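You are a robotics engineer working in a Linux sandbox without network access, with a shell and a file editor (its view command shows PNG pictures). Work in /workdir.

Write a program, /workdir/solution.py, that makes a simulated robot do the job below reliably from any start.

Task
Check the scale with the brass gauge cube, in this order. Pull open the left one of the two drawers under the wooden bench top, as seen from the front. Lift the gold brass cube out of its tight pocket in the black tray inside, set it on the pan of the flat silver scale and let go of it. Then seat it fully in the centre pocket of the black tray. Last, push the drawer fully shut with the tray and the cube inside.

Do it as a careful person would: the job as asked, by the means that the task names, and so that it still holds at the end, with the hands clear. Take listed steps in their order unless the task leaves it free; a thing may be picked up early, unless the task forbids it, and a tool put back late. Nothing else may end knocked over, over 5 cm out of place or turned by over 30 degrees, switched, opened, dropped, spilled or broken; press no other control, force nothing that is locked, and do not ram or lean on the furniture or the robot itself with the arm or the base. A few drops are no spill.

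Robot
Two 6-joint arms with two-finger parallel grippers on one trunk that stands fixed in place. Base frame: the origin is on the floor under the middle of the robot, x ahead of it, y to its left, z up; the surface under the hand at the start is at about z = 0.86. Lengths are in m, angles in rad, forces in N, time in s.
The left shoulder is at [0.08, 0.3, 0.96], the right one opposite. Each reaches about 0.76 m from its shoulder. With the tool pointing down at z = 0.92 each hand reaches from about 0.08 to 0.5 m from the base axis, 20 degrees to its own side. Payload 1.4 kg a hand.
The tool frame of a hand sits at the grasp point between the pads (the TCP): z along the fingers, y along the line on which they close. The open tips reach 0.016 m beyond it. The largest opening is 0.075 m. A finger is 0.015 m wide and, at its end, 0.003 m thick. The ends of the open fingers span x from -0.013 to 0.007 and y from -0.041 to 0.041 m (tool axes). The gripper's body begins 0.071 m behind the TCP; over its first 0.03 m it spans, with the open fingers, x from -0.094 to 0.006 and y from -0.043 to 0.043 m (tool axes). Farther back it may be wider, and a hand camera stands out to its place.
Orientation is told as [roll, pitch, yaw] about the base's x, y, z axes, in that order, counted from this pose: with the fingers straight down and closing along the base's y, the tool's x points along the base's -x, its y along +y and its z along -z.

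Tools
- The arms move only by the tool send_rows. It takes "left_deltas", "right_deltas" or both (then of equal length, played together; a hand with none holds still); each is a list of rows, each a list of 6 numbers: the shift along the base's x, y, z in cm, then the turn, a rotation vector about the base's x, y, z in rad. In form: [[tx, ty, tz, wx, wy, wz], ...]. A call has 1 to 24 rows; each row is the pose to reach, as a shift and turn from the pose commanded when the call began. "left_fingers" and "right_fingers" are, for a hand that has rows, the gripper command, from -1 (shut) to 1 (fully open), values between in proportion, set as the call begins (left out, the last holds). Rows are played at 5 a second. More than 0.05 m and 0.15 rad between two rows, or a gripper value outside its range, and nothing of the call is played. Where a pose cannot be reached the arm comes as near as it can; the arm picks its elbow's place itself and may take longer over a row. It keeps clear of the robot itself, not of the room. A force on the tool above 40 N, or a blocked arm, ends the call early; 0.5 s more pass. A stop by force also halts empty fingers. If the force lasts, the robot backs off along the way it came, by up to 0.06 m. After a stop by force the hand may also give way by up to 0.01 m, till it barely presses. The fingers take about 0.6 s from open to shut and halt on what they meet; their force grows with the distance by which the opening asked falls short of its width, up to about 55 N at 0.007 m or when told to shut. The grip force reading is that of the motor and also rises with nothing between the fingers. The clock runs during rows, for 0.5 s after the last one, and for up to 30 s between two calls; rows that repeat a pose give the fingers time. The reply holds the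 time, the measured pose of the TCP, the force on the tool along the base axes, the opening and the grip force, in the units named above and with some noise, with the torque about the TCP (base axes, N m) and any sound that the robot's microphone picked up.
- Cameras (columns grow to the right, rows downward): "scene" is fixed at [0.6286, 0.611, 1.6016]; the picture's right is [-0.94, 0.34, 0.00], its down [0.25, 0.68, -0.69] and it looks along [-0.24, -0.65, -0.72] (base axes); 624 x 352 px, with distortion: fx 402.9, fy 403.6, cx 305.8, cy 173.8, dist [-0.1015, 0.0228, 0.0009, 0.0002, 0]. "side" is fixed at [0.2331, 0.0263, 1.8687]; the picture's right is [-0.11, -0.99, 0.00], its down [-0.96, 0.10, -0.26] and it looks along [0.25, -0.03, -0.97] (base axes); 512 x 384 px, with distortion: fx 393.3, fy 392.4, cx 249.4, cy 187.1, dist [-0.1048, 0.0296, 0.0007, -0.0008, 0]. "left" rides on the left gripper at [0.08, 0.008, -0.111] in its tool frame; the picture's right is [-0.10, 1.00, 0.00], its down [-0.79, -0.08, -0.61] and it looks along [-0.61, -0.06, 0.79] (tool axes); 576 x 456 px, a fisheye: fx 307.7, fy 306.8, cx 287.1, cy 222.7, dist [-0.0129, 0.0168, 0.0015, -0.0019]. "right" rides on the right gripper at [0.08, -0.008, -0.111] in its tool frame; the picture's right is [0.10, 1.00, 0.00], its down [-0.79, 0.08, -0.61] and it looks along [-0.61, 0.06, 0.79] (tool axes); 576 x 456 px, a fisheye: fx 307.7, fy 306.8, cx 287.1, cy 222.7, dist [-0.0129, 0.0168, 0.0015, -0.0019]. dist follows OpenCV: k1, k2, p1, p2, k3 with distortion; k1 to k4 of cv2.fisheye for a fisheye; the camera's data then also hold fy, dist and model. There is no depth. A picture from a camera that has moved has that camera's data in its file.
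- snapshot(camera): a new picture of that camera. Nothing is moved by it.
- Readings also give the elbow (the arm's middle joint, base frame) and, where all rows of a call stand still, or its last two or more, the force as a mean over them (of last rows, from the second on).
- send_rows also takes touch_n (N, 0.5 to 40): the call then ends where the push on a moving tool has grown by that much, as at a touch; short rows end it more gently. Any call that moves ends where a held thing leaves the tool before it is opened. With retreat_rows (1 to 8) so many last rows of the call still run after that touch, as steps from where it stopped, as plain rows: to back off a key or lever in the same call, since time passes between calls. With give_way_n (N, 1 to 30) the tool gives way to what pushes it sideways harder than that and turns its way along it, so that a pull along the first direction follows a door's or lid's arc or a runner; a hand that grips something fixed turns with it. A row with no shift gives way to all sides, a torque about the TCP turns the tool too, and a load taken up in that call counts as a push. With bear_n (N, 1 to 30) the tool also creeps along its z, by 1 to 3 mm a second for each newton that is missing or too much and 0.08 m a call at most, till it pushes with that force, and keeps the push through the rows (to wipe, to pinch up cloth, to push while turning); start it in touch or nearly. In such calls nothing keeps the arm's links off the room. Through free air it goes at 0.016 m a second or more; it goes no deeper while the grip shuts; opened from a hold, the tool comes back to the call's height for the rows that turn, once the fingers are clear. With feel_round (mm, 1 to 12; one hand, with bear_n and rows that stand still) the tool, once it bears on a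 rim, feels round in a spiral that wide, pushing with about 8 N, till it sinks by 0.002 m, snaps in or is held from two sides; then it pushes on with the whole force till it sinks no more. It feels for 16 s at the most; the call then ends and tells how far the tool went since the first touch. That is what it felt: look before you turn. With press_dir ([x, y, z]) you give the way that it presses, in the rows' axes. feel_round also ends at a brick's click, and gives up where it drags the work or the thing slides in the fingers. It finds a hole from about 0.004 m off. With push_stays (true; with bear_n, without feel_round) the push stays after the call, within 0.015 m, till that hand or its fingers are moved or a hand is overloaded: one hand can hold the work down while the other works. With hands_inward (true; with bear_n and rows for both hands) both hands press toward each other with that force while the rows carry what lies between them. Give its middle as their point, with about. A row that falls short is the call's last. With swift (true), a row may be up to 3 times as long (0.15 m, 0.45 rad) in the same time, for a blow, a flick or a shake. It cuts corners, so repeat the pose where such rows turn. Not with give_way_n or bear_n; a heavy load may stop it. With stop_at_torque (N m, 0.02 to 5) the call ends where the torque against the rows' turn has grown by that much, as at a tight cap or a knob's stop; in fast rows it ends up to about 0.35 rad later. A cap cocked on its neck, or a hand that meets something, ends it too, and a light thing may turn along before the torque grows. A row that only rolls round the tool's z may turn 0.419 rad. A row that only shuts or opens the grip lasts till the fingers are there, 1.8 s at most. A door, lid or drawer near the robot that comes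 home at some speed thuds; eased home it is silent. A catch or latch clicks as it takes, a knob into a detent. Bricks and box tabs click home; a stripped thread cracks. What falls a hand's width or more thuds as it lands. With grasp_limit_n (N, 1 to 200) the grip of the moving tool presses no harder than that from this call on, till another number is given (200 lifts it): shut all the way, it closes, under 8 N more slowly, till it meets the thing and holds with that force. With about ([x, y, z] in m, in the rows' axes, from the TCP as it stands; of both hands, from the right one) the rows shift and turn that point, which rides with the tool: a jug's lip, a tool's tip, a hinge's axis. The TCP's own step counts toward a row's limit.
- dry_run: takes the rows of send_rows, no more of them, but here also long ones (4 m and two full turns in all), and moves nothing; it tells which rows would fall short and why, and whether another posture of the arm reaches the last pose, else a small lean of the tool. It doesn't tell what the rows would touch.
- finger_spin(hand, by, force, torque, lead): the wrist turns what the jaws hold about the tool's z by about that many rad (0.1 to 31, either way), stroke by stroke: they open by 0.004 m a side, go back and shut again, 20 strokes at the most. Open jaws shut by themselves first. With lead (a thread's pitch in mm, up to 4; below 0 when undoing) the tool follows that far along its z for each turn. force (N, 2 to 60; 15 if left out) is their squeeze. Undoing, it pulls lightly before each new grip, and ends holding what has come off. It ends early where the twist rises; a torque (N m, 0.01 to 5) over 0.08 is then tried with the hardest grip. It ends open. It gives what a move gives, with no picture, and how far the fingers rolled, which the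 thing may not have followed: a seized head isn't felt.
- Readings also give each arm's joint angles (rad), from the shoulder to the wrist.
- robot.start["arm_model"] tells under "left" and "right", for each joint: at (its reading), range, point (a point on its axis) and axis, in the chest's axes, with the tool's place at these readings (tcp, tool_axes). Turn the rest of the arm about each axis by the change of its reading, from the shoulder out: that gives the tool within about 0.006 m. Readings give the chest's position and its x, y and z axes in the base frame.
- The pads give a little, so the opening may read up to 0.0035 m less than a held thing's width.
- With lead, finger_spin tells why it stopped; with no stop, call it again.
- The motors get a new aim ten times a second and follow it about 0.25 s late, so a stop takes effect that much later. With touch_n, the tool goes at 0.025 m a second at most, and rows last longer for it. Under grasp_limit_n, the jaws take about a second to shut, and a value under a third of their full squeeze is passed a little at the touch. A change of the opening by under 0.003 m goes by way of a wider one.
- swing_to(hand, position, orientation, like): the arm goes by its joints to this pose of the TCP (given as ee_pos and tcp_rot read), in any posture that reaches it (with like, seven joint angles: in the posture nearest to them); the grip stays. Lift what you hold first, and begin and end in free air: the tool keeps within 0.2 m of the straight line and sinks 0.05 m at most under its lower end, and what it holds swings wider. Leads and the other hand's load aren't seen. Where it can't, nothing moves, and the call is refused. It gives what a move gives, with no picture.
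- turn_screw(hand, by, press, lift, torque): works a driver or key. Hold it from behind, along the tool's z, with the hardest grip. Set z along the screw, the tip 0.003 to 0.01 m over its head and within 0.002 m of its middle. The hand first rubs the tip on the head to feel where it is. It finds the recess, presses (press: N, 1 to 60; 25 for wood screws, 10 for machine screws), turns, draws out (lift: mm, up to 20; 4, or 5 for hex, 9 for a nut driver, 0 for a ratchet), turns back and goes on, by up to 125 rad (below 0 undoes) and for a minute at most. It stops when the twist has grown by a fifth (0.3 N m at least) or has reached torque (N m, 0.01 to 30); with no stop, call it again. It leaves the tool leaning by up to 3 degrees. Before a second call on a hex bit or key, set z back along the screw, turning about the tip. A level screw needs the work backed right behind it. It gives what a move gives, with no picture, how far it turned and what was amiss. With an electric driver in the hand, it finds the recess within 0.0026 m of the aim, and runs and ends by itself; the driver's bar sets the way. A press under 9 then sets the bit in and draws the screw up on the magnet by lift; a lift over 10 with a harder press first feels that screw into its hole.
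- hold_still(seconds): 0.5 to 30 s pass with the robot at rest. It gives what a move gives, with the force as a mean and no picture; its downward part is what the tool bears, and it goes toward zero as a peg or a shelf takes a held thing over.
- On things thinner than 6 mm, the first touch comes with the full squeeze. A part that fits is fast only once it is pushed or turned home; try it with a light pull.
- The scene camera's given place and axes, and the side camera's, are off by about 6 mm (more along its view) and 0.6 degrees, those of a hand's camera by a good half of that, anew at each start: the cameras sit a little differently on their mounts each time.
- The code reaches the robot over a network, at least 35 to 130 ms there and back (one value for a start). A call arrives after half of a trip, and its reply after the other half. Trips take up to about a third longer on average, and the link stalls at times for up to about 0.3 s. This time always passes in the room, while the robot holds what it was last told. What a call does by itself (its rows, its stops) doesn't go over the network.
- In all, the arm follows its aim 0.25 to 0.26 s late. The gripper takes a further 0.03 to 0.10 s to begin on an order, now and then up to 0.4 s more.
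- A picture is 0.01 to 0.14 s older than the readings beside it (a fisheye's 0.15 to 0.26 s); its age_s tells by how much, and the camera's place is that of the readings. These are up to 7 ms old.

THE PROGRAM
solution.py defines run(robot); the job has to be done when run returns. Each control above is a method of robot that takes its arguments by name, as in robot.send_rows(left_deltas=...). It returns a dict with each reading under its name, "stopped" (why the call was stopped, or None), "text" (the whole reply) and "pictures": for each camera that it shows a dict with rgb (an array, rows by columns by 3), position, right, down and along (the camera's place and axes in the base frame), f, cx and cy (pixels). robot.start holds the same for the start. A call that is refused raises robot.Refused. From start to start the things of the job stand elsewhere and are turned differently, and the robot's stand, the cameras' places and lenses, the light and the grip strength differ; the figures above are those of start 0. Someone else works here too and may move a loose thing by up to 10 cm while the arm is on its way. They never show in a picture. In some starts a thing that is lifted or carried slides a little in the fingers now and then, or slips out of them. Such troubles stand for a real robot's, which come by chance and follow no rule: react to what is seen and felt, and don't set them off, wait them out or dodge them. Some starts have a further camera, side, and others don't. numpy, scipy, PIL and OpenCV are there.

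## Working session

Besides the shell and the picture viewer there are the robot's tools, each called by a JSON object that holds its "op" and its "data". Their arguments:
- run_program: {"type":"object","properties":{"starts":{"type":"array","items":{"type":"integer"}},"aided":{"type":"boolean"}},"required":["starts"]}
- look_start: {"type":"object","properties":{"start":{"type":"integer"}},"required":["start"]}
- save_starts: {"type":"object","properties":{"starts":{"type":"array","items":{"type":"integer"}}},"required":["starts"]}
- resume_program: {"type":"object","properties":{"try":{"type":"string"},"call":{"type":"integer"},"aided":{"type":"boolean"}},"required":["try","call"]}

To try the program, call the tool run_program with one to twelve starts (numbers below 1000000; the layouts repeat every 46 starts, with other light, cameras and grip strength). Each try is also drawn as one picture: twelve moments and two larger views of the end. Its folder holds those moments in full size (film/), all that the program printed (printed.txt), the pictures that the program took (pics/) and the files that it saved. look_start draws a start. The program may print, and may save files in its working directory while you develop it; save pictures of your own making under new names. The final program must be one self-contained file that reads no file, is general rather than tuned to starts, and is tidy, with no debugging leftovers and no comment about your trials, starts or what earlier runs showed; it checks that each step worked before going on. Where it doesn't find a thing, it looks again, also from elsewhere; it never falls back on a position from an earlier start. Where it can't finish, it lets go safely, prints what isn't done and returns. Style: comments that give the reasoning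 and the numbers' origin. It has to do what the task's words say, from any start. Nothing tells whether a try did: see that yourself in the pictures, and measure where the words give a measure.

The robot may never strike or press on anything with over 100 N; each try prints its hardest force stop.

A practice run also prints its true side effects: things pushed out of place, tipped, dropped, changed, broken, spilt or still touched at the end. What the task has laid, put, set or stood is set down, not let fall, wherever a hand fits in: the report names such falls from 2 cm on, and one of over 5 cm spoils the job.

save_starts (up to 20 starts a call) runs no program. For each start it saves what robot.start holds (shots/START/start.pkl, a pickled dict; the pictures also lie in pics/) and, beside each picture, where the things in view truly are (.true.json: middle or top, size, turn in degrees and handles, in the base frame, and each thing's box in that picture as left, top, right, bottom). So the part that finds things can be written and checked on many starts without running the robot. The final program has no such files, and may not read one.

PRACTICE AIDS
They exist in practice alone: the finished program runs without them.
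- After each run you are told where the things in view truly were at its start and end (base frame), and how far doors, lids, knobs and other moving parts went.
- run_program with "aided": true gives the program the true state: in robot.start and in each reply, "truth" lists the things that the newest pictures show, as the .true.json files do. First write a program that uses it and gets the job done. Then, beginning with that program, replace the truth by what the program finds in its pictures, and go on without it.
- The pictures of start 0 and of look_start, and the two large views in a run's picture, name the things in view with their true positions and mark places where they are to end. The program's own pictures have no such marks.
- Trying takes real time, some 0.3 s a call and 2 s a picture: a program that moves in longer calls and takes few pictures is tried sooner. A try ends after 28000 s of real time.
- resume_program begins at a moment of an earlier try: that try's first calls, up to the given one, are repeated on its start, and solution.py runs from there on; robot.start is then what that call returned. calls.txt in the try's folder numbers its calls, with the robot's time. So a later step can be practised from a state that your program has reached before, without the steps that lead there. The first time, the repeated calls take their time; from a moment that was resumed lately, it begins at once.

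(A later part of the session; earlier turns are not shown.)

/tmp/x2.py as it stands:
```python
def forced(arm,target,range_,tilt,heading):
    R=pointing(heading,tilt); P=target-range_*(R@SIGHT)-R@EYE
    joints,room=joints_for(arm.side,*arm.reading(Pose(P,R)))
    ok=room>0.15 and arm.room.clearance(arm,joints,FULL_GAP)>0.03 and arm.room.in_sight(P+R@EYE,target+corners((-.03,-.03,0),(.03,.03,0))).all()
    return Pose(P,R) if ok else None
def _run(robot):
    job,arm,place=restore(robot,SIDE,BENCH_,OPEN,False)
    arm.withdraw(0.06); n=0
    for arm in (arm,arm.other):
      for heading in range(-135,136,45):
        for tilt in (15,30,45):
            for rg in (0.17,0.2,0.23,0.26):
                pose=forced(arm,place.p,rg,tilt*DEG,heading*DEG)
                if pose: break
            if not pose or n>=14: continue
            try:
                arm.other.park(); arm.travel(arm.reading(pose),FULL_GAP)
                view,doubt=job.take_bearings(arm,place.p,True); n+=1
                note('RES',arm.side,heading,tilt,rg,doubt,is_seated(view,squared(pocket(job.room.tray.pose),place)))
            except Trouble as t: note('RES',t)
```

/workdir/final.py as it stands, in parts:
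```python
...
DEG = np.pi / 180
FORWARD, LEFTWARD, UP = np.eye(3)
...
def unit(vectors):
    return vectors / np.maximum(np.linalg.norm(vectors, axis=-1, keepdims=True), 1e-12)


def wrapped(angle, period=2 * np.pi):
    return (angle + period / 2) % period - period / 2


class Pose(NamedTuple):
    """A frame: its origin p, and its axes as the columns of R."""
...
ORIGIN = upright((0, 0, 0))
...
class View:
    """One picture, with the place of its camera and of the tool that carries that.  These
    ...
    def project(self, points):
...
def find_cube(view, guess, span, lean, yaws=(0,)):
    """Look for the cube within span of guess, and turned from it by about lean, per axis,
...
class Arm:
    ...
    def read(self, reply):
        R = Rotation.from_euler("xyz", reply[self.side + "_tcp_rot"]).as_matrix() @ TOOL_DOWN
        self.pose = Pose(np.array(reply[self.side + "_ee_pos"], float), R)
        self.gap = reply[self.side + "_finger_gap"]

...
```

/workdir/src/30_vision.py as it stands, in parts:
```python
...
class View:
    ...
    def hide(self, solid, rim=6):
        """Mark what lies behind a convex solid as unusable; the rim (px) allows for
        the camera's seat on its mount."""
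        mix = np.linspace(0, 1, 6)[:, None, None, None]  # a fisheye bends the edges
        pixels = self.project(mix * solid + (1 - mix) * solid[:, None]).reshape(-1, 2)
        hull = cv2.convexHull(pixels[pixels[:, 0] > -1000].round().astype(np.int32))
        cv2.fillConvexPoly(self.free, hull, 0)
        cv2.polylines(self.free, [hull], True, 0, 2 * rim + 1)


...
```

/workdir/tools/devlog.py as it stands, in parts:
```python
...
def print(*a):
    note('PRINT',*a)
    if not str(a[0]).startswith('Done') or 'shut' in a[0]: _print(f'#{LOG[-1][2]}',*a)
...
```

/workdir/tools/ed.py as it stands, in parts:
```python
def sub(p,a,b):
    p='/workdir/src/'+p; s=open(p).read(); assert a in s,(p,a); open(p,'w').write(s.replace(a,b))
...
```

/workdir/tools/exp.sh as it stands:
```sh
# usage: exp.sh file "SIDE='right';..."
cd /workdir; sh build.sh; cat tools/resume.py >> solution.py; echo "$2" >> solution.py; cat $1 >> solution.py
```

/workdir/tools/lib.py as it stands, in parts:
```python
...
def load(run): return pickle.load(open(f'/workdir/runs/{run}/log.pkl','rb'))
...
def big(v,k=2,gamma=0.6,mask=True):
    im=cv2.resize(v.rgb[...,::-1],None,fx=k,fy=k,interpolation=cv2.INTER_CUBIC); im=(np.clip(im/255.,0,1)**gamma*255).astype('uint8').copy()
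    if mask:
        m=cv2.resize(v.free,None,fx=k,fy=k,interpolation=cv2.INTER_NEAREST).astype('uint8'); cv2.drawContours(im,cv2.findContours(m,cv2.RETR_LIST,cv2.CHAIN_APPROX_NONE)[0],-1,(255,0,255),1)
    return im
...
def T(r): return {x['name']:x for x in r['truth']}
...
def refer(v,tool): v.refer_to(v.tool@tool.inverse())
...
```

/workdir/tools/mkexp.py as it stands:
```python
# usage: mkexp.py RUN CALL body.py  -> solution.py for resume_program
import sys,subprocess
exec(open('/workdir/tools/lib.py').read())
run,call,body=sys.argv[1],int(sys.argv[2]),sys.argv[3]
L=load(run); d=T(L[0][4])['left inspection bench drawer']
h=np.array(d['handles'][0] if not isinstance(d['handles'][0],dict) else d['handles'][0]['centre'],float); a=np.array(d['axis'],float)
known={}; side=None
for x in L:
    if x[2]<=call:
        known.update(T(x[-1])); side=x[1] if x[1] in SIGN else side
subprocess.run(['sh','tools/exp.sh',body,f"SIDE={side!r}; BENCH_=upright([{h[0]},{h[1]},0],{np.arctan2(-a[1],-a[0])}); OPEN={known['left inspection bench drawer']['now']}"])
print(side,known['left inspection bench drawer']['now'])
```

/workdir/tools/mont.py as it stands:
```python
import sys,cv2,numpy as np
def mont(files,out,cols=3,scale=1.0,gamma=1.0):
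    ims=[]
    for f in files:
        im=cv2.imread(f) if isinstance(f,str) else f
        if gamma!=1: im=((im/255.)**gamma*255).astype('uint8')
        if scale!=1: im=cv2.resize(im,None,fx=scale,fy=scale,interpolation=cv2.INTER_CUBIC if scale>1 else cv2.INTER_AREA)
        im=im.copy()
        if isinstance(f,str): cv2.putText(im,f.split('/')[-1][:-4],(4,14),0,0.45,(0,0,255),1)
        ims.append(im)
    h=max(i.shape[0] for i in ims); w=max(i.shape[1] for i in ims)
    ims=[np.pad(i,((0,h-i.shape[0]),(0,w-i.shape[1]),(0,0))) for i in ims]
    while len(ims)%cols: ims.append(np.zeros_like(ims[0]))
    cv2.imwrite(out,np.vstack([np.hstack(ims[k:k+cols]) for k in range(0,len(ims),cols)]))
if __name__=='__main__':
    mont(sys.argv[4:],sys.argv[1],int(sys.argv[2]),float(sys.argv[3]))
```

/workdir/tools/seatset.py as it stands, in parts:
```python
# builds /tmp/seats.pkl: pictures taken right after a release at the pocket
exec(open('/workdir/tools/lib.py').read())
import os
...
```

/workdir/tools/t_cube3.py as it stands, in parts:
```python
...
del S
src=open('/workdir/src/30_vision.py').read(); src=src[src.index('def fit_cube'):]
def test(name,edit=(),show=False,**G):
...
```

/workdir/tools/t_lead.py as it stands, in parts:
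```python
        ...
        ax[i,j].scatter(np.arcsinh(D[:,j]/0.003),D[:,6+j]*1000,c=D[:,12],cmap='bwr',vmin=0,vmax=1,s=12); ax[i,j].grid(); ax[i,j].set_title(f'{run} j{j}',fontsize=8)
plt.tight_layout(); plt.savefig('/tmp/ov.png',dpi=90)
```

{"op": "resume_program", "data": {"try": "028_start24", "call": 99, "aided": true}}

```text
start 24: the program ran to its end; ended at 237 s after 34 calls; force stops 0; side effects: none; picture: runs/029_start24/film.png
truly, at the start (base frame, m): left inspection bench drawer middle [0.851, -0.167, 0.737], slid to 0.0 (shut 0.0, open 0.445); parts scale pan top [0.684, -0.26, 0.878], turned -135.0 degrees; parts scale tare button middle [0.572, -0.226, 0.879], slid to -0.0 (shut 0.0, open 0.002); hand brush middle [0.318, -0.502, 0.899], turned -132.0 degrees; parts scale middle [0.672, -0.247, 0.869], turned -135.0 degrees; inspection card middle [0.537, -0.636, 0.86], turned -131.0 degrees; right inspection bench drawer middle [0.35, -0.667, 0.737], slid to 0.0 (shut 0.0, open 0.445)
truly, at the end (base frame, m): left inspection bench drawer middle [0.549, 0.136, 0.737], slid to 0.4278 (shut 0.0, open 0.445); brass cube middle [0.476, -0.003, 0.727], turned 135.0 degrees; parts scale pan top [0.684, -0.26, 0.878], turned -135.0 degrees; black sample tray middle centre pocket top [0.477, -0.004, 0.715], turned -135.0 degrees; black sample tray middle [0.477, -0.004, 0.712], turned -135.0 degrees; steel cube middle [0.477, 0.056, 0.727], turned -135.0 degrees; plastic cube middle [0.537, -0.004, 0.727], turned -135.0 degrees; hand brush middle [0.318, -0.502, 0.899], turned -132.0 degrees; parts scale tare button middle [0.572, -0.226, 0.879], slid to -0.0 (shut 0.0, open 0.002); parts scale middle [0.672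, -0.247, 0.869], turned -135.0 degrees; blue cube tray middle [0.841, -0.064, 0.865], turned -135.0 degrees; inspection card middle [0.537, -0.636, 0.86], turned -131.0 degrees; right inspection bench drawer middle [0.35, -0.667, 0.737], slid to 0.0 (shut 0.0, open 0.445)
truly, parts that move: left inspection bench drawer slides from 0 (shut) to 445 (open) mm: 0 at the start, 0 to 427.8 on the way, 427.8 at the end; parts scale tare button slides from 0 (shut) to 2 (open) mm: -0 at the start, -0 to -0 on the way, -0 at the end; right inspection bench drawer slides from 0 (shut) to 445 (open) mm: 0 at the start, 0 to 0 on the way, 0 at the end; press ram slides from 0 (shut) to 38 (open) mm: -0 at the start, -0 to -0 on the way, -0 at the end; press lever turns from 0 (shut) to 90 (open) degrees: -0 at the start, -0 to -0 on the way, -0 at the end
```

```bash
cd /workdir && grep "RES" runs/029_start24/log.txt; python3 tools/mkexp.py 028_start22 197 /tmp/x2.py
```

```text
RES right 0 15 0.2 0.0012849999999999986 True
RES right 0 30 0.2 0.0012849999999999986 True
RES right 45 15 0.2 0.0012849999999999986 True
RES right 45 30 0.2 0.0012849999999999986 True
RES right 45 45 0.2 0.0012849999999999986 True
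RES right 90 15 0.2 0.0012849999999999986 True
RES right 90 30 0.2 0.0012849999999999986 True
RES right 90 45 0.26 0.0012849999999999986 True
RES right 135 15 0.2 0.0012849999999999986 True
RES right 135 30 0.2 0.0012849999999999986 True
RES left -45 15 0.2 0.0012849999999999986 True
RES left -45 30 0.2 0.0012849999999999986 True
RES left -45 45 0.2 0.0012849999999999986 True
RES left 0 15 0.2 0.0012849999999999986 True
right 0.4212
```

{"op": "resume_program", "data": {"try": "028_start22", "call": 197, "aided": true}}

```text
start 22: the program crashed; ended at 346 s after 9 calls; force stops 0; side effects: none; picture: runs/030_start22/film.png
truly, at the start (base frame, m): left inspection bench drawer middle [0.869, 0.034, 0.737], slid to 0.0 (shut 0.0, open 0.445); parts scale pan top [0.818, -0.15, 0.878], turned -90.0 degrees; parts scale tare button middle [0.714, -0.205, 0.879], slid to -0.0 (shut 0.0, open 0.002)
truly, at the end (base frame, m): left inspection bench drawer middle [0.448, 0.034, 0.737], slid to 0.4214 (shut 0.0, open 0.445); brass cube middle [0.427, -0.082, 0.729], turned -88.0 degrees; parts scale pan top [0.818, -0.15, 0.878], turned -90.0 degrees; black sample tray middle centre pocket top [0.427, -0.081, 0.715], turned -90.0 degrees; steel cube middle [0.386, -0.039, 0.727], turned -90.0 degrees; black sample tray middle [0.427, -0.081, 0.712], turned -90.0 degrees; plastic cube middle [0.471, -0.037, 0.727], turned -90.0 degrees; parts scale tare button middle [0.714, -0.205, 0.879], slid to -0.0 (shut 0.0, open 0.002); parts scale middle [0.8, -0.15, 0.869], turned -90.0 degrees; blue cube tray middle [0.79, 0.1, 0.865], turned -90.0 degrees
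truly, parts that move: left inspection bench drawer slides from 0 (shut) to 445 (open) mm: 0 at the start, 0 to 421.5 on the way, 421.4 at the end; parts scale tare button slides from 0 (shut) to 2 (open) mm: -0 at the start, -0 to -0 on the way, -0 at the end; press ram slides from 0 (shut) to 38 (open) mm: -0 at the start, -0 to -0 on the way, -0 at the end
Traceback (most recent call last):
  File "solution.py", line 1856, in run
    try: _run(Spy(robot))
         ~~~~^^^^^^^^^^^^
  File "solution.py", line 1903, in _run
    view,doubt=job.take_bearings(arm,place.p,True); n+=1
               ~~~~~~~~~~~~~~~~~^^^^^^^^^^^^^^^^^^
  File "solution.py", line 1819, in w
    b=arm.bench; v,d=tb(job,arm,near,arrived)
                     ~~^^^^^^^^^^^^^^^^^^^^^^
  File "solution.py", line 1443, in take_bearings
    view, stand = self.look(arm), self.room.stand_near(near)
                  ~~~~~~~~~^^^^^
  File "solution.py", line 1826, in w
    h=job.held; v=lk(job,arm)
                  ~~^^^^^^^^^
  File "solution.py", line 1345, in look
    view.hide(corners((back - 0.04, y, PANEL_BOTTOM), (back, y + 0.05, PANEL_TOP)))
    ~~~~~~~~~^^^^^^^^^^^^^^^^^^^^^^^^^^^^^^^^^^^^^^^^^^^^^^^^^^^^^^^^^^^^^^^^^^^^^^
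  File "solution.py", line 205, in hide
    cv2.fillConvexPoly(self.free, hull, 0)
    ~~~~~~~~~~~~~~~~~~^^^^^^^^^^^^^^^^^^^^
cv2.error: OpenCV(4.12.0) /io/opencv/modules/imgproc/src/drawing.cpp:2404: error: (-215:Assertion failed) points.checkVector(2, CV_32S) >= 0 in function 'fillConvexPoly'
```

```bash
cd /workdir && grep "RES" runs/030_start22/log.txt; python3 tools/mkexp.py 023_start18 141 /tmp/x2.py
```

```text
RES right -45 15 0.2 0.0012849999999999986 False
left 0.4056
```

{"op": "resume_program", "data": {"try": "023_start18", "call": 141, "aided": true}}

```text
start 18: the program crashed; ended at 236 s after 9 calls; force stops 0; side effects: none; picture: runs/031_start18/film.png
truly, at the start (base frame, m): left inspection bench drawer middle [0.816, -0.131, 0.737], slid to 0.0 (shut 0.0, open 0.445); parts scale pan top [0.649, -0.225, 0.878], turned -135.0 degrees; parts scale tare button middle [0.537, -0.19, 0.879], slid to -0.0 (shut 0.0, open 0.002); hand brush middle [0.283, -0.467, 0.899], turned -132.0 degrees; parts scale middle [0.636, -0.212, 0.869], turned -135.0 degrees; inspection card middle [0.502, -0.601, 0.86], turned -131.0 degrees; right inspection bench drawer middle [0.315, -0.632, 0.737], slid to 0.0 (shut 0.0, open 0.445)
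truly, at the end (base frame, m): left inspection bench drawer middle [0.529, 0.155, 0.737], slid to 0.4048 (shut 0.0, open 0.445); brass cube middle [0.467, 0.129, 0.729], turned 45.0 degrees; parts scale pan top [0.649, -0.225, 0.878], turned -135.0 degrees; black sample tray middle centre pocket top [0.465, 0.13, 0.715], turned -136.0 degrees; steel cube middle [0.466, 0.189, 0.727], turned -136.0 degrees; plastic cube middle [0.525, 0.129, 0.727], turned -136.0 degrees; black sample tray middle [0.465, 0.13, 0.712], turned -136.0 degrees; hand brush middle [0.283, -0.467, 0.899], turned -132.0 degrees; parts scale tare button middle [0.537, -0.19, 0.879], slid to -0.0 (shut 0.0, open 0.002); inspection card middle [0.502, -0.601, 0.86], turned -131.0 degrees; blue cube tray middle [0.806, -0.028, 0.865], turned -135.0 degrees; right inspection bench drawer middle [0.315, -0.632, 0.737], slid to 0.0 (shut 0.0, open 0.445); parts scale middle [0.636, -0.212, 0.869], turned -135.0 degrees; reject dish middle [0.431, -0.757, 0.881], turned -135.0 degrees; microfibre cloth middle [0.096, -0.777, 0.863]
truly, parts that move: left inspection bench drawer slides from 0 (shut) to 445 (open) mm: 0 at the start, 0 to 404.9 on the way, 404.8 at the end; parts scale tare button slides from 0 (shut) to 2 (open) mm: -0 at the start, -0 to -0 on the way, -0 at the end; right inspection bench drawer slides from 0 (shut) to 445 (open) mm: 0 at the start, 0 to 0 on the way, 0 at the end; press ram slides from 0 (shut) to 38 (open) mm: -0 at the start, -0 to -0 on the way, -0 at the end; press lever turns from 0 (shut) to 90 (open) degrees: -0 at the start, -0 to -0 on the way, -0 at the end
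Traceback (most recent call last):
  File "solution.py", line 1856, in run
    try: _run(Spy(robot))
         ~~~~^^^^^^^^^^^^
  File "solution.py", line 1903, in _run
    view,doubt=job.take_bearings(arm,place.p,True); n+=1
               ~~~~~~~~~~~~~~~~~^^^^^^^^^^^^^^^^^^
  File "solution.py", line 1819, in w
    b=arm.bench; v,d=tb(job,arm,near,arrived)
                     ~~^^^^^^^^^^^^^^^^^^^^^^
  File "solution.py", line 1443, in take_bearings
    view, stand = self.look(arm), self.room.stand_near(near)
                  ~~~~~~~~~^^^^^
  File "solution.py", line 1826, in w
    h=job.held; v=lk(job,arm)
                  ~~^^^^^^^^^
  File "solution.py", line 1345, in look
    view.hide(corners((back - 0.04, y, PANEL_BOTTOM), (back, y + 0.05, PANEL_TOP)))
    ~~~~~~~~~^^^^^^^^^^^^^^^^^^^^^^^^^^^^^^^^^^^^^^^^^^^^^^^^^^^^^^^^^^^^^^^^^^^^^^
  File "solution.py", line 205, in hide
    cv2.fillConvexPoly(self.free, hull, 0)
    ~~~~~~~~~~~~~~~~~~^^^^^^^^^^^^^^^^^^^^
cv2.error: OpenCV(4.12.0) /io/opencv/modules/imgproc/src/drawing.cpp:2404: error: (-215:Assertion failed) points.checkVector(2, CV_32S) >= 0 in function 'fillConvexPoly'
```

```bash
cd /workdir && grep "RES" runs/031_start18/log.txt; python3 tools/mkexp.py 023_start2 129 /tmp/x2.py
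```

```text
RES left -45 15 0.2 0.0012849999999999986 False
right 0.3428
```

{"op": "resume_program", "data": {"try": "023_start2", "call": 129, "aided": true}}

```text
start 2: the program ran to its end; ended at 216 s after 15 calls; force stops 0; side effects: none; picture: runs/032_start2/film.png
truly, at the start (base frame, m): left inspection bench drawer middle [0.78, -0.308, 0.737], slid to 0.0 (shut 0.0, open 0.445); parts scale pan top [0.614, -0.402, 0.878], turned -135.0 degrees; parts scale tare button middle [0.501, -0.367, 0.879], slid to -0.0 (shut 0.0, open 0.002); parts scale middle [0.601, -0.389, 0.869], turned -135.0 degrees; hand brush middle [0.247, -0.644, 0.899], turned -132.0 degrees
truly, at the end (base frame, m): left inspection bench drawer middle [0.538, -0.065, 0.737], slid to 0.3431 (shut 0.0, open 0.445); brass cube middle [0.508, -0.248, 0.729], turned -133.0 degrees; parts scale pan top [0.614, -0.402, 0.878], turned -135.0 degrees; black sample tray middle centre pocket top [0.507, -0.247, 0.715], turned -135.0 degrees; black sample tray middle [0.507, -0.247, 0.712], turned -135.0 degrees; steel cube middle [0.507, -0.187, 0.727], turned -135.0 degrees; plastic cube middle [0.566, -0.247, 0.727], turned -135.0 degrees; parts scale middle [0.601, -0.389, 0.869], turned -135.0 degrees; blue cube tray middle [0.771, -0.205, 0.865], turned -135.0 degrees
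truly, parts that move: left inspection bench drawer slides from 0 (shut) to 445 (open) mm: 0 at the start, 0 to 343.1 on the way, 343.1 at the end; parts scale tare button slides from 0 (shut) to 2 (open) mm: -0 at the start, -0 to -0 on the way, -0 at the end; press ram slides from 0 (shut) to 38 (open) mm: -0 at the start, -0 to -0 on the way, -0 at the end; press lever turns from 0 (shut) to 90 (open) degrees: -0 at the start, -0 to -0 on the way, -0 at the end
```

```bash
cd /workdir && grep "RES" runs/032_start2/log.txt; python3 tools/mkexp.py 028_start17 207 /tmp/x2.py
```

```text
RES right 0 15 0.26 0.0012849999999999986 False
RES right 0 30 0.23 0.0012849999999999986 False
RES right 0 45 0.2 0.0012849999999999986 False
RES right 45 30 0.26 0.0012849999999999986 False
RES right 45 45 0.26 0.0012849999999999986 False
right 0.4192
```

{"op": "resume_program", "data": {"try": "028_start17", "call": 207, "aided": true}}

```text
start 17: the program crashed; ended at 376 s after 7 calls; force stops 0; side effects: none; picture: runs/033_start17/film.png
truly, at the start (base frame, m): left inspection bench drawer middle [0.869, 0.034, 0.737], slid to 0.0 (shut 0.0, open 0.445); parts scale pan top [0.818, -0.15, 0.878], turned -90.0 degrees; parts scale tare button middle [0.714, -0.205, 0.879], slid to -0.0 (shut 0.0, open 0.002)
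truly, at the end (base frame, m): left inspection bench drawer middle [0.451, 0.034, 0.737], slid to 0.4185 (shut 0.0, open 0.445); brass cube middle [0.388, -0.116, 0.727], turned -2.0 degrees; parts scale pan top [0.818, -0.15, 0.878], turned -90.0 degrees; black sample tray middle centre pocket top [0.389, -0.115, 0.715], turned -91.0 degrees; steel cube middle [0.348, -0.073, 0.727], turned -91.0 degrees; black sample tray middle [0.389, -0.115, 0.712], turned -91.0 degrees; plastic cube middle [0.432, -0.074, 0.727], turned -91.0 degrees; parts scale tare button middle [0.714, -0.205, 0.879], slid to -0.0 (shut 0.0, open 0.002); parts scale middle [0.8, -0.15, 0.869], turned -90.0 degrees
truly, parts that move: left inspection bench drawer slides from 0 (shut) to 445 (open) mm: 0 at the start, 0 to 418.5 on the way, 418.5 at the end; parts scale tare button slides from 0 (shut) to 2 (open) mm: -0 at the start, -0 to -0 on the way, -0 at the end; press ram slides from 0 (shut) to 38 (open) mm: -0 at the start, -0 to -0 on the way, -0 at the end
Traceback (most recent call last):
  File "solution.py", line 1856, in run
    try: _run(Spy(robot))
         ~~~~^^^^^^^^^^^^
  File "solution.py", line 1903, in _run
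    view,doubt=job.take_bearings(arm,place.p,True); n+=1
               ~~~~~~~~~~~~~~~~~^^^^^^^^^^^^^^^^^^
  File "solution.py", line 1819, in w
    b=arm.bench; v,d=tb(job,arm,near,arrived)
                     ~~^^^^^^^^^^^^^^^^^^^^^^
  File "solution.py", line 1443, in take_bearings
    view, stand = self.look(arm), self.room.stand_near(near)
                  ~~~~~~~~~^^^^^
  File "solution.py", line 1826, in w
    h=job.held; v=lk(job,arm)
                  ~~^^^^^^^^^
  File "solution.py", line 1345, in look
    view.hide(corners((back - 0.04, y, PANEL_BOTTOM), (back, y + 0.05, PANEL_TOP)))
    ~~~~~~~~~^^^^^^^^^^^^^^^^^^^^^^^^^^^^^^^^^^^^^^^^^^^^^^^^^^^^^^^^^^^^^^^^^^^^^^
  File "solution.py", line 205, in hide
    cv2.fillConvexPoly(self.free, hull, 0)
    ~~~~~~~~~~~~~~~~~~^^^^^^^^^^^^^^^^^^^^
cv2.error: OpenCV(4.12.0) /io/opencv/modules/imgproc/src/drawing.cpp:2404: error: (-215:Assertion failed) points.checkVector(2, CV_32S) >= 0 in function 'fillConvexPoly'
```

```bash
cd /workdir && grep "RES" runs/033_start17/log.txt
```

```text
(no output)
```

```bash
cd /workdir && cat > /tmp/e.py <<'E'
exec(open('/workdir/tools/ed.py').read())
sub('30_vision.py','''        hull = cv2.convexHull(pixels[pixels[:, 0] > -1000].round().astype(np.int32))
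        cv2.fillConvexPoly(self.free, hull, 0)
        cv2.polylines(self.free, [hull], True, 0, 2 * rim + 1)
''','''        pixels = pixels[pixels[:, 0] > -1000].round().astype(np.int32)
        if len(pixels):
            hull = cv2.convexHull(pixels)
            cv2.fillConvexPoly(self.free, hull, 0)
            cv2.polylines(self.free, [hull], True, 0, 2 * rim + 1)
''')
E
python3 /tmp/e.py; for r in 029_start24 030_start22 031_start18 032_start2 033_start17; do grep "TRUE" runs/$r/log.txt | sed 's/.*TRUE//' | sort | uniq -c | sed "s/^/$r/"; done;  python3 tools/mkexp.py 028_start22 197 /tmp/x2.py
```

```text
029_start24     17  cube rel [-1.4 -0.  12. ] yaw 0.0 tilt 0
030_start22      5  cube rel [ 0. -1. 14.] yaw 2.0 tilt 7
031_start18      5  cube rel [ 2.1  0.7 14. ] yaw 1.0 tilt 7
032_start2      8  cube rel [ 1.4 -0.  14. ] yaw 2.0 tilt 7
033_start17      4  cube rel [-1. -1. 12.] yaw -1.0 tilt 0
right 0.4212
```

{"op": "resume_program", "data": {"try": "028_start22", "call": 197, "aided": true}}

```text
start 22: the program ran to its end; ended at 412 s after 34 calls; force stops 0; side effects: none; picture: runs/034_start22/film.png
truly, at the start (base frame, m): left inspection bench drawer middle [0.869, 0.034, 0.737], slid to 0.0 (shut 0.0, open 0.445); parts scale pan top [0.818, -0.15, 0.878], turned -90.0 degrees; parts scale tare button middle [0.714, -0.205, 0.879], slid to -0.0 (shut 0.0, open 0.002)
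truly, at the end (base frame, m): left inspection bench drawer middle [0.448, 0.034, 0.737], slid to 0.4214 (shut 0.0, open 0.445); brass cube middle [0.427, -0.082, 0.729], turned -88.0 degrees; parts scale pan top [0.818, -0.15, 0.878], turned -90.0 degrees; black sample tray middle centre pocket top [0.427, -0.081, 0.715], turned -90.0 degrees; steel cube middle [0.386, -0.039, 0.727], turned -90.0 degrees; black sample tray middle [0.427, -0.081, 0.712], turned -90.0 degrees; plastic cube middle [0.471, -0.037, 0.727], turned -90.0 degrees; parts scale tare button middle [0.714, -0.205, 0.879], slid to -0.0 (shut 0.0, open 0.002); parts scale middle [0.8, -0.15, 0.869], turned -90.0 degrees; blue cube tray middle [0.79, 0.1, 0.865], turned -90.0 degrees
truly, parts that move: left inspection bench drawer slides from 0 (shut) to 445 (open) mm: 0 at the start, 0 to 421.4 on the way, 421.4 at the end; parts scale tare button slides from 0 (shut) to 2 (open) mm: -0 at the start, -0 to -0 on the way, -0 at the end
```

```bash
cd /workdir && grep "RES" runs/034_start22/log.txt | sed 's/0.00128[0-9]*//' | tr '\n' ';'; python3 tools/mkexp.py 023_start18 141 /tmp/x2.py
```

```text
RES right -45 15 0.2  False;RES right -45 30 0.23  True;RES right 0 15 0.2  True;RES right 0 30 0.2  True;RES right 45 15 0.2  False;RES right 45 30 0.23  False;RES right 90 15 0.2  True;RES right 90 30 0.2  True;RES right 90 45 0.26  False;RES right 135 15 0.2  True;RES left -90 15 0.2  False;RES left -90 30 0.2  True;RES left -90 45 0.2  False;RES left -45 15 0.2  True;left 0.4056
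```

{"op": "resume_program", "data": {"try": "023_start18", "call": 141, "aided": true}}

```text
start 18: the program ran to its end; ended at 303 s after 34 calls; force stops 0; side effects: none; picture: runs/035_start18/film.png
truly, at the start (base frame, m): left inspection bench drawer middle [0.816, -0.131, 0.737], slid to 0.0 (shut 0.0, open 0.445); parts scale pan top [0.649, -0.225, 0.878], turned -135.0 degrees; parts scale tare button middle [0.537, -0.19, 0.879], slid to -0.0 (shut 0.0, open 0.002); hand brush middle [0.283, -0.467, 0.899], turned -132.0 degrees; parts scale middle [0.636, -0.212, 0.869], turned -135.0 degrees; inspection card middle [0.502, -0.601, 0.86], turned -131.0 degrees; right inspection bench drawer middle [0.315, -0.632, 0.737], slid to 0.0 (shut 0.0, open 0.445)
truly, at the end (base frame, m): left inspection bench drawer middle [0.529, 0.155, 0.737], slid to 0.4048 (shut 0.0, open 0.445); brass cube middle [0.467, 0.129, 0.729], turned 45.0 degrees; parts scale pan top [0.649, -0.225, 0.878], turned -135.0 degrees; black sample tray middle centre pocket top [0.465, 0.13, 0.715], turned -136.0 degrees; black sample tray middle [0.465, 0.13, 0.712], turned -136.0 degrees; plastic cube middle [0.525, 0.129, 0.727], turned -136.0 degrees; steel cube middle [0.466, 0.189, 0.727], turned -136.0 degrees; parts scale tare button middle [0.537, -0.19, 0.879], slid to -0.0 (shut 0.0, open 0.002); parts scale middle [0.636, -0.212, 0.869], turned -135.0 degrees; blue cube tray middle [0.806, -0.028, 0.865], turned -135.0 degrees
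truly, parts that move: left inspection bench drawer slides from 0 (shut) to 445 (open) mm: 0 at the start, 0 to 404.8 on the way, 404.8 at the end; parts scale tare button slides from 0 (shut) to 2 (open) mm: -0 at the start, -0 to -0 on the way, -0 at the end; right inspection bench drawer slides from 0 (shut) to 445 (open) mm: 0 at the start, 0 to 0 on the way, 0 at the end
```

```bash
cd /workdir && grep "RES" runs/035_start18/log.txt | sed 's/0.00128[0-9]*//' | tr '\n' ';'; python3 tools/mkexp.py 028_start17 207 /tmp/x2.py
```

```text
RES left -45 15 0.2  False;RES left -45 30 0.23  False;RES left 0 15 0.2  False;RES left 0 30 0.2  False;RES left 45 15 0.2  False;RES left 45 30 0.23  False;RES left 90 15 0.2  False;RES left 90 30 0.2  False;RES left 90 45 0.2  False;RES right 45 30 0.23  False;RES right 90 30 0.2  False;RES right 90 45 0.2  False;RES right 135 30 0.23  False;RES right 135 45 0.2  False;right 0.4192
```

{"op": "resume_program", "data": {"try": "028_start17", "call": 207, "aided": true}}

```text
start 17: the program ran to its end; ended at 446 s after 30 calls; force stops 0; side effects: none; picture: runs/036_start17/film.png
truly, at the start (base frame, m): left inspection bench drawer middle [0.869, 0.034, 0.737], slid to 0.0 (shut 0.0, open 0.445); parts scale pan top [0.818, -0.15, 0.878], turned -90.0 degrees; parts scale tare button middle [0.714, -0.205, 0.879], slid to -0.0 (shut 0.0, open 0.002)
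truly, at the end (base frame, m): left inspection bench drawer middle [0.451, 0.034, 0.737], slid to 0.4185 (shut 0.0, open 0.445); brass cube middle [0.388, -0.116, 0.727], turned -2.0 degrees; parts scale pan top [0.818, -0.15, 0.878], turned -90.0 degrees; black sample tray middle centre pocket top [0.389, -0.115, 0.715], turned -91.0 degrees; steel cube middle [0.348, -0.073, 0.727], turned -91.0 degrees; black sample tray middle [0.389, -0.115, 0.712], turned -91.0 degrees; plastic cube middle [0.432, -0.074, 0.727], turned -91.0 degrees; parts scale tare button middle [0.714, -0.205, 0.879], slid to -0.0 (shut 0.0, open 0.002); parts scale middle [0.8, -0.15, 0.869], turned -90.0 degrees
truly, parts that move: left inspection bench drawer slides from 0 (shut) to 445 (open) mm: 0 at the start, 0 to 418.5 on the way, 418.5 at the end; parts scale tare button slides from 0 (shut) to 2 (open) mm: -0 at the start, -0 to -0 on the way, -0 at the end
```

```bash
cd /workdir && grep "RES" runs/036_start17/log.txt | sed 's/0.00128[0-9]*//' | tr '\n' ';'; python3 tools/mkexp.py 028_start22 282 /tmp/x2.py
```

```text
RES right -45 15 0.2  True;RES right 0 15 0.2  True;RES right 45 15 0.2  True;RES right 90 15 0.23  True;RES right 90 30 0.23  True;RES right 90 45 0.26  True;RES right 135 15 0.2  True;RES left -90 15 0.23  True;RES left -90 30 0.23  True;RES left -90 45 0.26  True;RES left -45 15 0.2  True;RES left 0 15 0.23  True;right 0.4214
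```

{"op": "resume_program", "data": {"try": "028_start22", "call": 282, "aided": true}}

```text
start 22: the program ran to its end; ended at 540 s after 34 calls; force stops 0; side effects: none; picture: runs/037_start22/film.png
truly, at the start (base frame, m): left inspection bench drawer middle [0.869, 0.034, 0.737], slid to 0.0 (shut 0.0, open 0.445); parts scale pan top [0.818, -0.15, 0.878], turned -90.0 degrees; parts scale tare button middle [0.714, -0.205, 0.879], slid to -0.0 (shut 0.0, open 0.002)
truly, at the end (base frame, m): left inspection bench drawer middle [0.448, 0.034, 0.737], slid to 0.4216 (shut 0.0, open 0.445); brass cube middle [0.413, -0.076, 0.727], turned -90.0 degrees; parts scale pan top [0.818, -0.15, 0.878], turned -90.0 degrees; black sample tray middle centre pocket top [0.414, -0.077, 0.715], turned -91.0 degrees; steel cube middle [0.373, -0.035, 0.727], turned -91.0 degrees; black sample tray middle [0.414, -0.077, 0.712], turned -91.0 degrees; plastic cube middle [0.457, -0.034, 0.727], turned -91.0 degrees; parts scale tare button middle [0.714, -0.205, 0.879], slid to -0.0 (shut 0.0, open 0.002); blue cube tray middle [0.79, 0.1, 0.865], turned -90.0 degrees; parts scale middle [0.8, -0.15, 0.869], turned -90.0 degrees
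truly, parts that move: left inspection bench drawer slides from 0 (shut) to 445 (open) mm: 0 at the start, 0 to 421.6 on the way, 421.6 at the end; parts scale tare button slides from 0 (shut) to 2 (open) mm: -0 at the start, -0 to -0 on the way, -0 at the end
```

```bash
cd /workdir && grep "RES" runs/037_start22/log.txt | sed 's/0.00128[0-9]*//' | tr '\n' ';'; echo; for r in 034_start22 035_start18 036_start17 037_start22; do grep "TRUE" runs/$r/log.txt | sed 's/.*TRUE//' | sort | uniq -c | sed "s/^/$r/"; done
```

```text
RES right -45 15 0.2  True;RES right -45 30 0.23  True;RES right 0 15 0.2  False;RES right 45 15 0.2  True;RES right 45 30 0.23  True;RES right 90 15 0.2  True;RES right 90 30 0.2  True;RES right 90 45 0.26  True;RES right 135 15 0.2  True;RES left -90 15 0.2  True;RES left -90 30 0.2  True;RES left -90 45 0.2  True;RES left -45 15 0.2  True;RES left -45 30 0.23  True;
034_start22     17  cube rel [ 0. -1. 14.] yaw 2.0 tilt 7
035_start18     17  cube rel [ 2.1  0.7 14. ] yaw 1.0 tilt 7
036_start17     15  cube rel [-1. -1. 12.] yaw -1.0 tilt 0
037_start22     17  cube rel [-1.  1. 12.] yaw 1.0 tilt 0
```

```bash
cd /workdir && python3 tools/seatset.py && cat > /tmp/t8.py <<'E'
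exec(open('/workdir/tools/lib.py').read())
D=pickle.load(open('/tmp/seats.pkl','rb'))
ims={}
for run,n,pic,t0,t1,rel,tilt in D:
    if run[:3] not in ('034','037','035','029'): continue
    v=View(pic,Pose(*t0),0.075); refer(v,Pose(*t1)); c=find_cube(v,ORIGIN,0.025,6*DEG)
    s=unit(-v.eye); h=unit(s*[1,1,0]); l=np.cross(UP,h)
    if run[:3] in ('034','037'): print(run[:3],n,f'az{np.arctan2(h[1],h[0])/DEG:4.0f} el{np.arcsin(-s[2])/DEG:3.0f} r{np.linalg.norm(v.eye):.2f}',(rel*1000).round(1),tilt,'fit',None if c is None else ((c.p*1000).round(1),(c.R[:2,2]/DEG).round(1),'along/across',(np.array([c.R[:,2]@h,c.R[:,2]@l])/DEG).round(1)))
    im=big(v,4,.7,False); p=(v.project(np.zeros(3))*4).astype(int); im=im[p[1]-120:p[1]+120,p[0]-120:p[0]+120].copy()
    cv2.putText(im,f'{run[:3]} {n}',(4,16),0,.5,(0,255,255),1); ims.setdefault(run[:3],[]).append(im)
rows=[]
for k in ('034','037'):
    a=ims[k][:14]; rows+=[np.hstack(a[:7]),np.hstack(a[7:14])]
cv2.imwrite('/tmp/ov.png',np.vstack(rows))
E
python3 /tmp/t8.py | sed 's/array//g'
```

```text
147
034 7 az -40 el 55 r0.20 [ 0.  -1.   1.5] 7 fit (([ 3.8, -3.9, -7.4]), ([4.6, 6.2]), 'along/across', ([-0.4,  7.7]))
034 9 az -41 el 41 r0.23 [ 0.  -1.   1.5] 7 fit (([ 0.5, -1.5,  0.5]), ([0.1, 6.4]), 'along/across', ([-4.2,  4.9]))
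034 11 az   0 el 57 r0.20 [ 0.  -1.   1.5] 7 fit (([-1. , -0.8,  2.8]), ([-1. ,  5.4]), 'along/across', ([-1. ,  5.4]))
034 13 az   4 el 41 r0.20 [ 0.  -1.   1.5] 7 fit (([-1.6, -1.6,  2.5]), ([-1.5,  5.1]), 'along/across', ([-1.1,  5.2]))
034 15 az  48 el 59 r0.21 [ 0.  -1.   1.5] 7 fit (([ 0.1, -1.1,  1.6]), ([-0.1,  6.1]), 'along/across', ([4.5, 4.2]))
034 17 az  46 el 42 r0.23 [ 0.  -1.   1.5] 7 fit (([-0.6, -1.2,  2. ]), ([1.9, 6.9]), 'along/across', ([6.2, 3.5]))
034 19 az  93 el 57 r0.21 [ 0.  -1.   1.5] 7 fit (([ 0.4, -2.2,  3.7]), ([-0.7,  4.5]), 'along/across', ([4.5, 0.4]))
034 21 az  92 el 43 r0.20 [ 0.  -1.   1.5] 7 fit (([ 0.2, -1.9,  2.4]), ([-0.6,  3.9]), 'along/across', ([3.9, 0.5]))
034 23 az  92 el 28 r0.26 [ 0.  -1.   1.5] 7 fit (([ 0.2, -2.1,  2.9]), ([-0.4,  0.8]), 'along/across', ([0.8, 0.4]))
034 25 az 135 el 59 r0.20 [ 0.  -1.   1.5] 7 fit (([-0.3, -0.7,  1.2]), ([-0.1,  5.9]), 'along/across', ([ 4.2, -4.1]))
034 28 az -98 el 56 r0.21 [ 0.  -1.   1.5] 7 fit (([-0.3, -0.5,  2.1]), ([1. , 6.7]), 'along/across', ([-6.8,  0.1]))
034 30 az -92 el 41 r0.20 [ 0.  -1.   1.5] 7 fit (([-0.2, -0.8,  1.4]), ([-0.7,  6.2]), 'along/across', ([-6.1, -0.9]))
034 32 az -92 el 25 r0.20 [ 0.  -1.   1.5] 7 fit (([0.1, 0.6, 2. ]), ([-0.1,  5.6]), 'along/across', ([-5.5, -0.2]))
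034 34 az -53 el 56 r0.21 [ 0.  -1.   1.5] 7 fit (([ 0.9, -2.3, -1.7]), ([1. , 5.7]), 'along/across', ([-3.9,  4.3]))
037 7 az-133 el 57 r0.21 [ 1.   1.  -0.5] 0 fit (([ 0.8,  1.2, -0.8]), ([-0.6,  0.4]), 'along/across', ([ 0.1, -0.7]))
037 9 az-133 el 41 r0.24 [ 1.   1.  -0.5] 0 fit (([ 0.2,  0.6, -0.4]), ([1.1, 1.9]), 'along/across', ([-2.2, -0.5]))
037 11 az -92 el 57 r0.21 [ 1.   1.  -0.5] 0 fit (([1.4, 6.1, 8.7]), ([-0.8,  1.5]), 'along/across', ([-1.5, -0.8]))
037 13 az -44 el 58 r0.20 [ 1.   1.  -0.5] 0 fit (([0.6, 1.3, 0.5]), ([ 0.1, -0.1]), 'along/across', ([0.1, 0. ]))
037 15 az -44 el 43 r0.23 [ 1.   1.  -0.5] 0 fit (([ 2.7, -0.6, -2.4]), ([ 1.4, -2.1]), 'along/across', ([ 2.5, -0.5]))
037 17 az   3 el 57 r0.21 [ 1.   1.  -0.5] 0 fit (([0.6, 0.8, 0.3]), ([-1. ,  0.1]), 'along/across', ([-1. ,  0.1]))
037 19 az   2 el 44 r0.20 [ 1.   1.  -0.5] 0 fit (([0.2, 1.1, 0.4]), ([-1.3,  0.4]), 'along/across', ([-1.3,  0.5]))
037 21 az   2 el 30 r0.26 [ 1.   1.  -0.5] 0 fit (([ 3.2,  1.2, -1.2]), ([-3.4,  1.1]), 'along/across', ([-3.4,  1.2]))
037 23 az  47 el 57 r0.20 [ 1.   1.  -0.5] 0 fit (([ 1. ,  1.5, -0.3]), ([-0.6,  0.5]), 'along/across', ([0. , 0.8]))
037 26 az 172 el 55 r0.21 [ 1.   1.  -0.5] 0 fit (([ 0.2,  1.4, -1.4]), ([ 0.1, -0.3]), 'along/across', ([-0.1,  0.3]))
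037 28 az 179 el 40 r0.20 [ 1.   1.  -0.5] 0 fit (([0.3, 1.6, 0.3]), ([-0.6,  0.6]), 'along/across', ([ 0.6, -0.6]))
037 30 az 179 el 26 r0.20 [ 1.   1.  -0.5] 0 fit (([-2.3,  1.6, -0.8]), ([1.2, 0.1]), 'along/across', ([-1.2, -0.1]))
037 32 az-142 el 57 r0.21 [ 1.   1.  -0.5] 0 fit (([ 0.4,  0.7, -1.4]), ([-0.7, -0.3]), 'along/across', ([ 0.7, -0.2]))
037 34 az-138 el 41 r0.23 [ 1.   1.  -0.5] 0 fit (([-0.2,  0.3, -0.8]), ([1.5, 1.4]), 'along/across', ([-2.1, -0. ]))
```

View /tmp/ov.png

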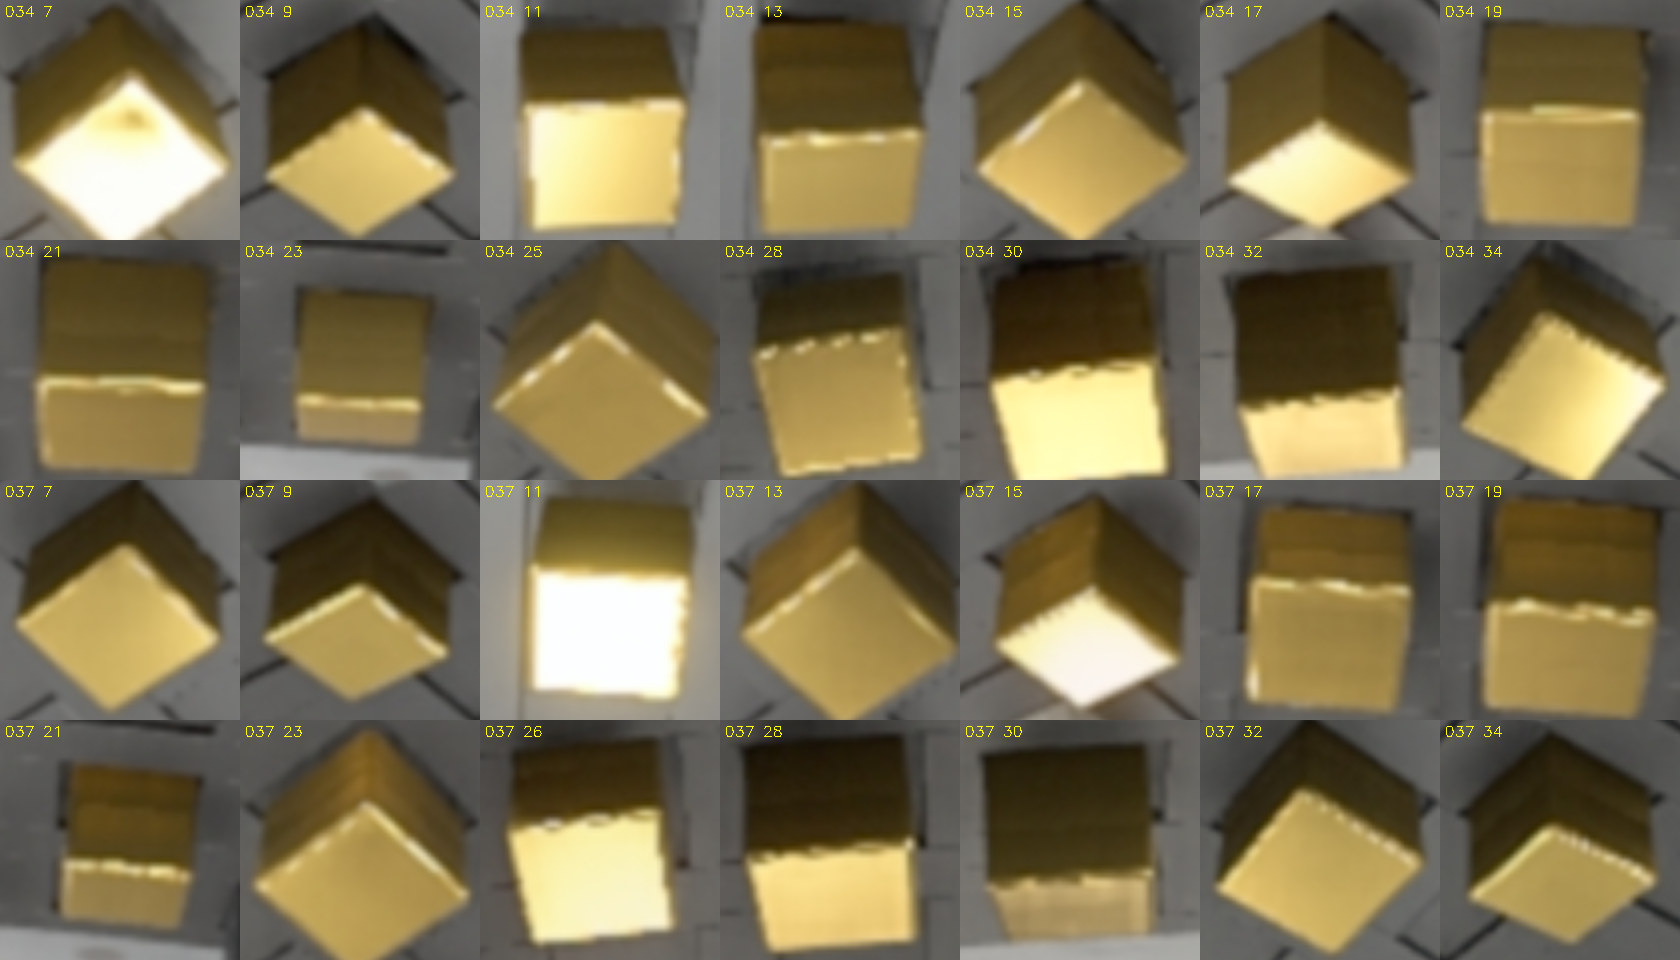

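```bash
cd /workdir && cat > /tmp/t9.py <<'E'
exec(open('/workdir/tools/lib.py').read())
D=pickle.load(open('/tmp/seats.pkl','rb'))
sets={}; singles=[]
for run,n,pic,t0,t1,rel,tilt in D:
    v=View(pic,Pose(*t0),0.075 if run>='029' else 0.046); refer(v,Pose(*t1)); c=find_cube(v,ORIGIN,0.025,6*DEG)
    s=unit(-v.eye); h=unit(s*[1,1,0]); l=np.cross(UP,h)
    if c is None: print('none',run,n,rel); continue
    off=np.linalg.norm(np.cross(c.p,unit(c.p-v.eye)))
    row=(run,n,tilt,np.arctan2(h[1],h[0])/DEG,np.arcsin(-s[2])/DEG,c.R[:,2]@h/DEG,c.R[:,2]@l/DEG,off*1000,wrapped(c.yaw,np.pi/2)/DEG,h[:2],l[:2],rel)
    singles.append(row)
    if run>='029': sets.setdefault(run,[]).append(row)
pickle.dump((singles,sets),open('/tmp/s9.pkl','wb'))
E
python3 /tmp/t9.py; cat > /tmp/t10.py <<'E'
import pickle,numpy as np,itertools
singles,sets=pickle.load(open('/tmp/s9.pkl','rb'))
S=np.array([r[2:9] for r in singles if r[11][2]<0.0005],float)
for lo,hi in ((10,25),(25,35),(35,48),(48,60),(60,90)):
    k=(S[:,2]>=lo)&(S[:,2]<hi); print(lo,hi,k.sum(),'along',S[k,3].mean().round(1),S[k,3].std().round(1),abs(S[k,3]).max().round(1),'across',S[k,4].std().round(1),abs(S[k,4]).max().round(1),'off',S[k,5].max().round(1),'yaw',abs(S[k,6]).max().round(1))
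for sa in (2,3,5):
  print('sigma ratio',sa)
  for run,rows in sets.items():
    out={0:[],1:[],2:[]}
    for a,b in itertools.combinations(rows,2):
        W=0;y=0
        for r in (a,b):
            M=np.array([r[9]/sa,r[10]]); W=W+M.T@M; y=y+M.T@np.array([r[5]/sa,r[6]])
        d=abs((a[3]-b[3]+90)%180-90); out[0 if d<20 else 1 if d<65 else 2].append(np.linalg.norm(np.linalg.solve(W,y)))
    print(run,rows[0][2],*[f'{min(v):.1f}..{max(v):.1f}' if v else '-' for v in out.values()])
E
python3 /tmp/t10.py
```

```text
10 25 13 along -1.6 4.9 14.0 across 2.1 4.6 off 1.9 yaw 6.1
25 35 12 along -3.2 1.7 6.8 across 1.1 3.4 off 1.6 yaw 3.7
35 48 17 along -1.1 1.8 4.3 across 0.7 2.0 off 1.9 yaw 2.8
48 60 32 along -0.1 1.8 4.7 across 1.0 2.9 off 2.6 yaw 2.4
60 90 30 along -7.3 6.9 17.6 across 3.4 7.1 off 5.3 yaw 5.0
sigma ratio 2
029_start24 0 0.5..4.3 0.1..3.3 0.1..2.2
030_start22 7 - - -
032_start2 7 5.7..8.4 5.6..8.2 -
034_start22 7 2.4..6.7 4.2..7.7 4.3..7.9
036_start17 0 0.3..5.3 0.2..3.5 0.4..2.8
037_start22 0 0.2..2.5 0.1..1.7 0.1..1.8
sigma ratio 3
029_start24 0 0.5..4.3 0.1..2.7 0.1..1.8
030_start22 7 - - -
032_start2 7 5.7..8.4 5.7..7.6 -
034_start22 7 2.4..7.0 4.3..8.7 4.7..8.2
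036_start17 0 0.3..5.4 0.2..3.7 0.6..2.5
037_start22 0 0.2..2.5 0.1..1.7 0.2..1.6
sigma ratio 5
029_start24 0 0.5..4.5 0.3..2.9 0.3..1.7
030_start22 7 - - -
032_start2 7 5.7..8.4 5.8..7.1 -
034_start22 7 2.4..8.1 4.4..9.7 5.0..8.5
036_start17 0 0.2..5.5 0.4..3.9 0.8..2.4
037_start22 0 0.2..2.8 0.1..1.9 0.1..1.5
```

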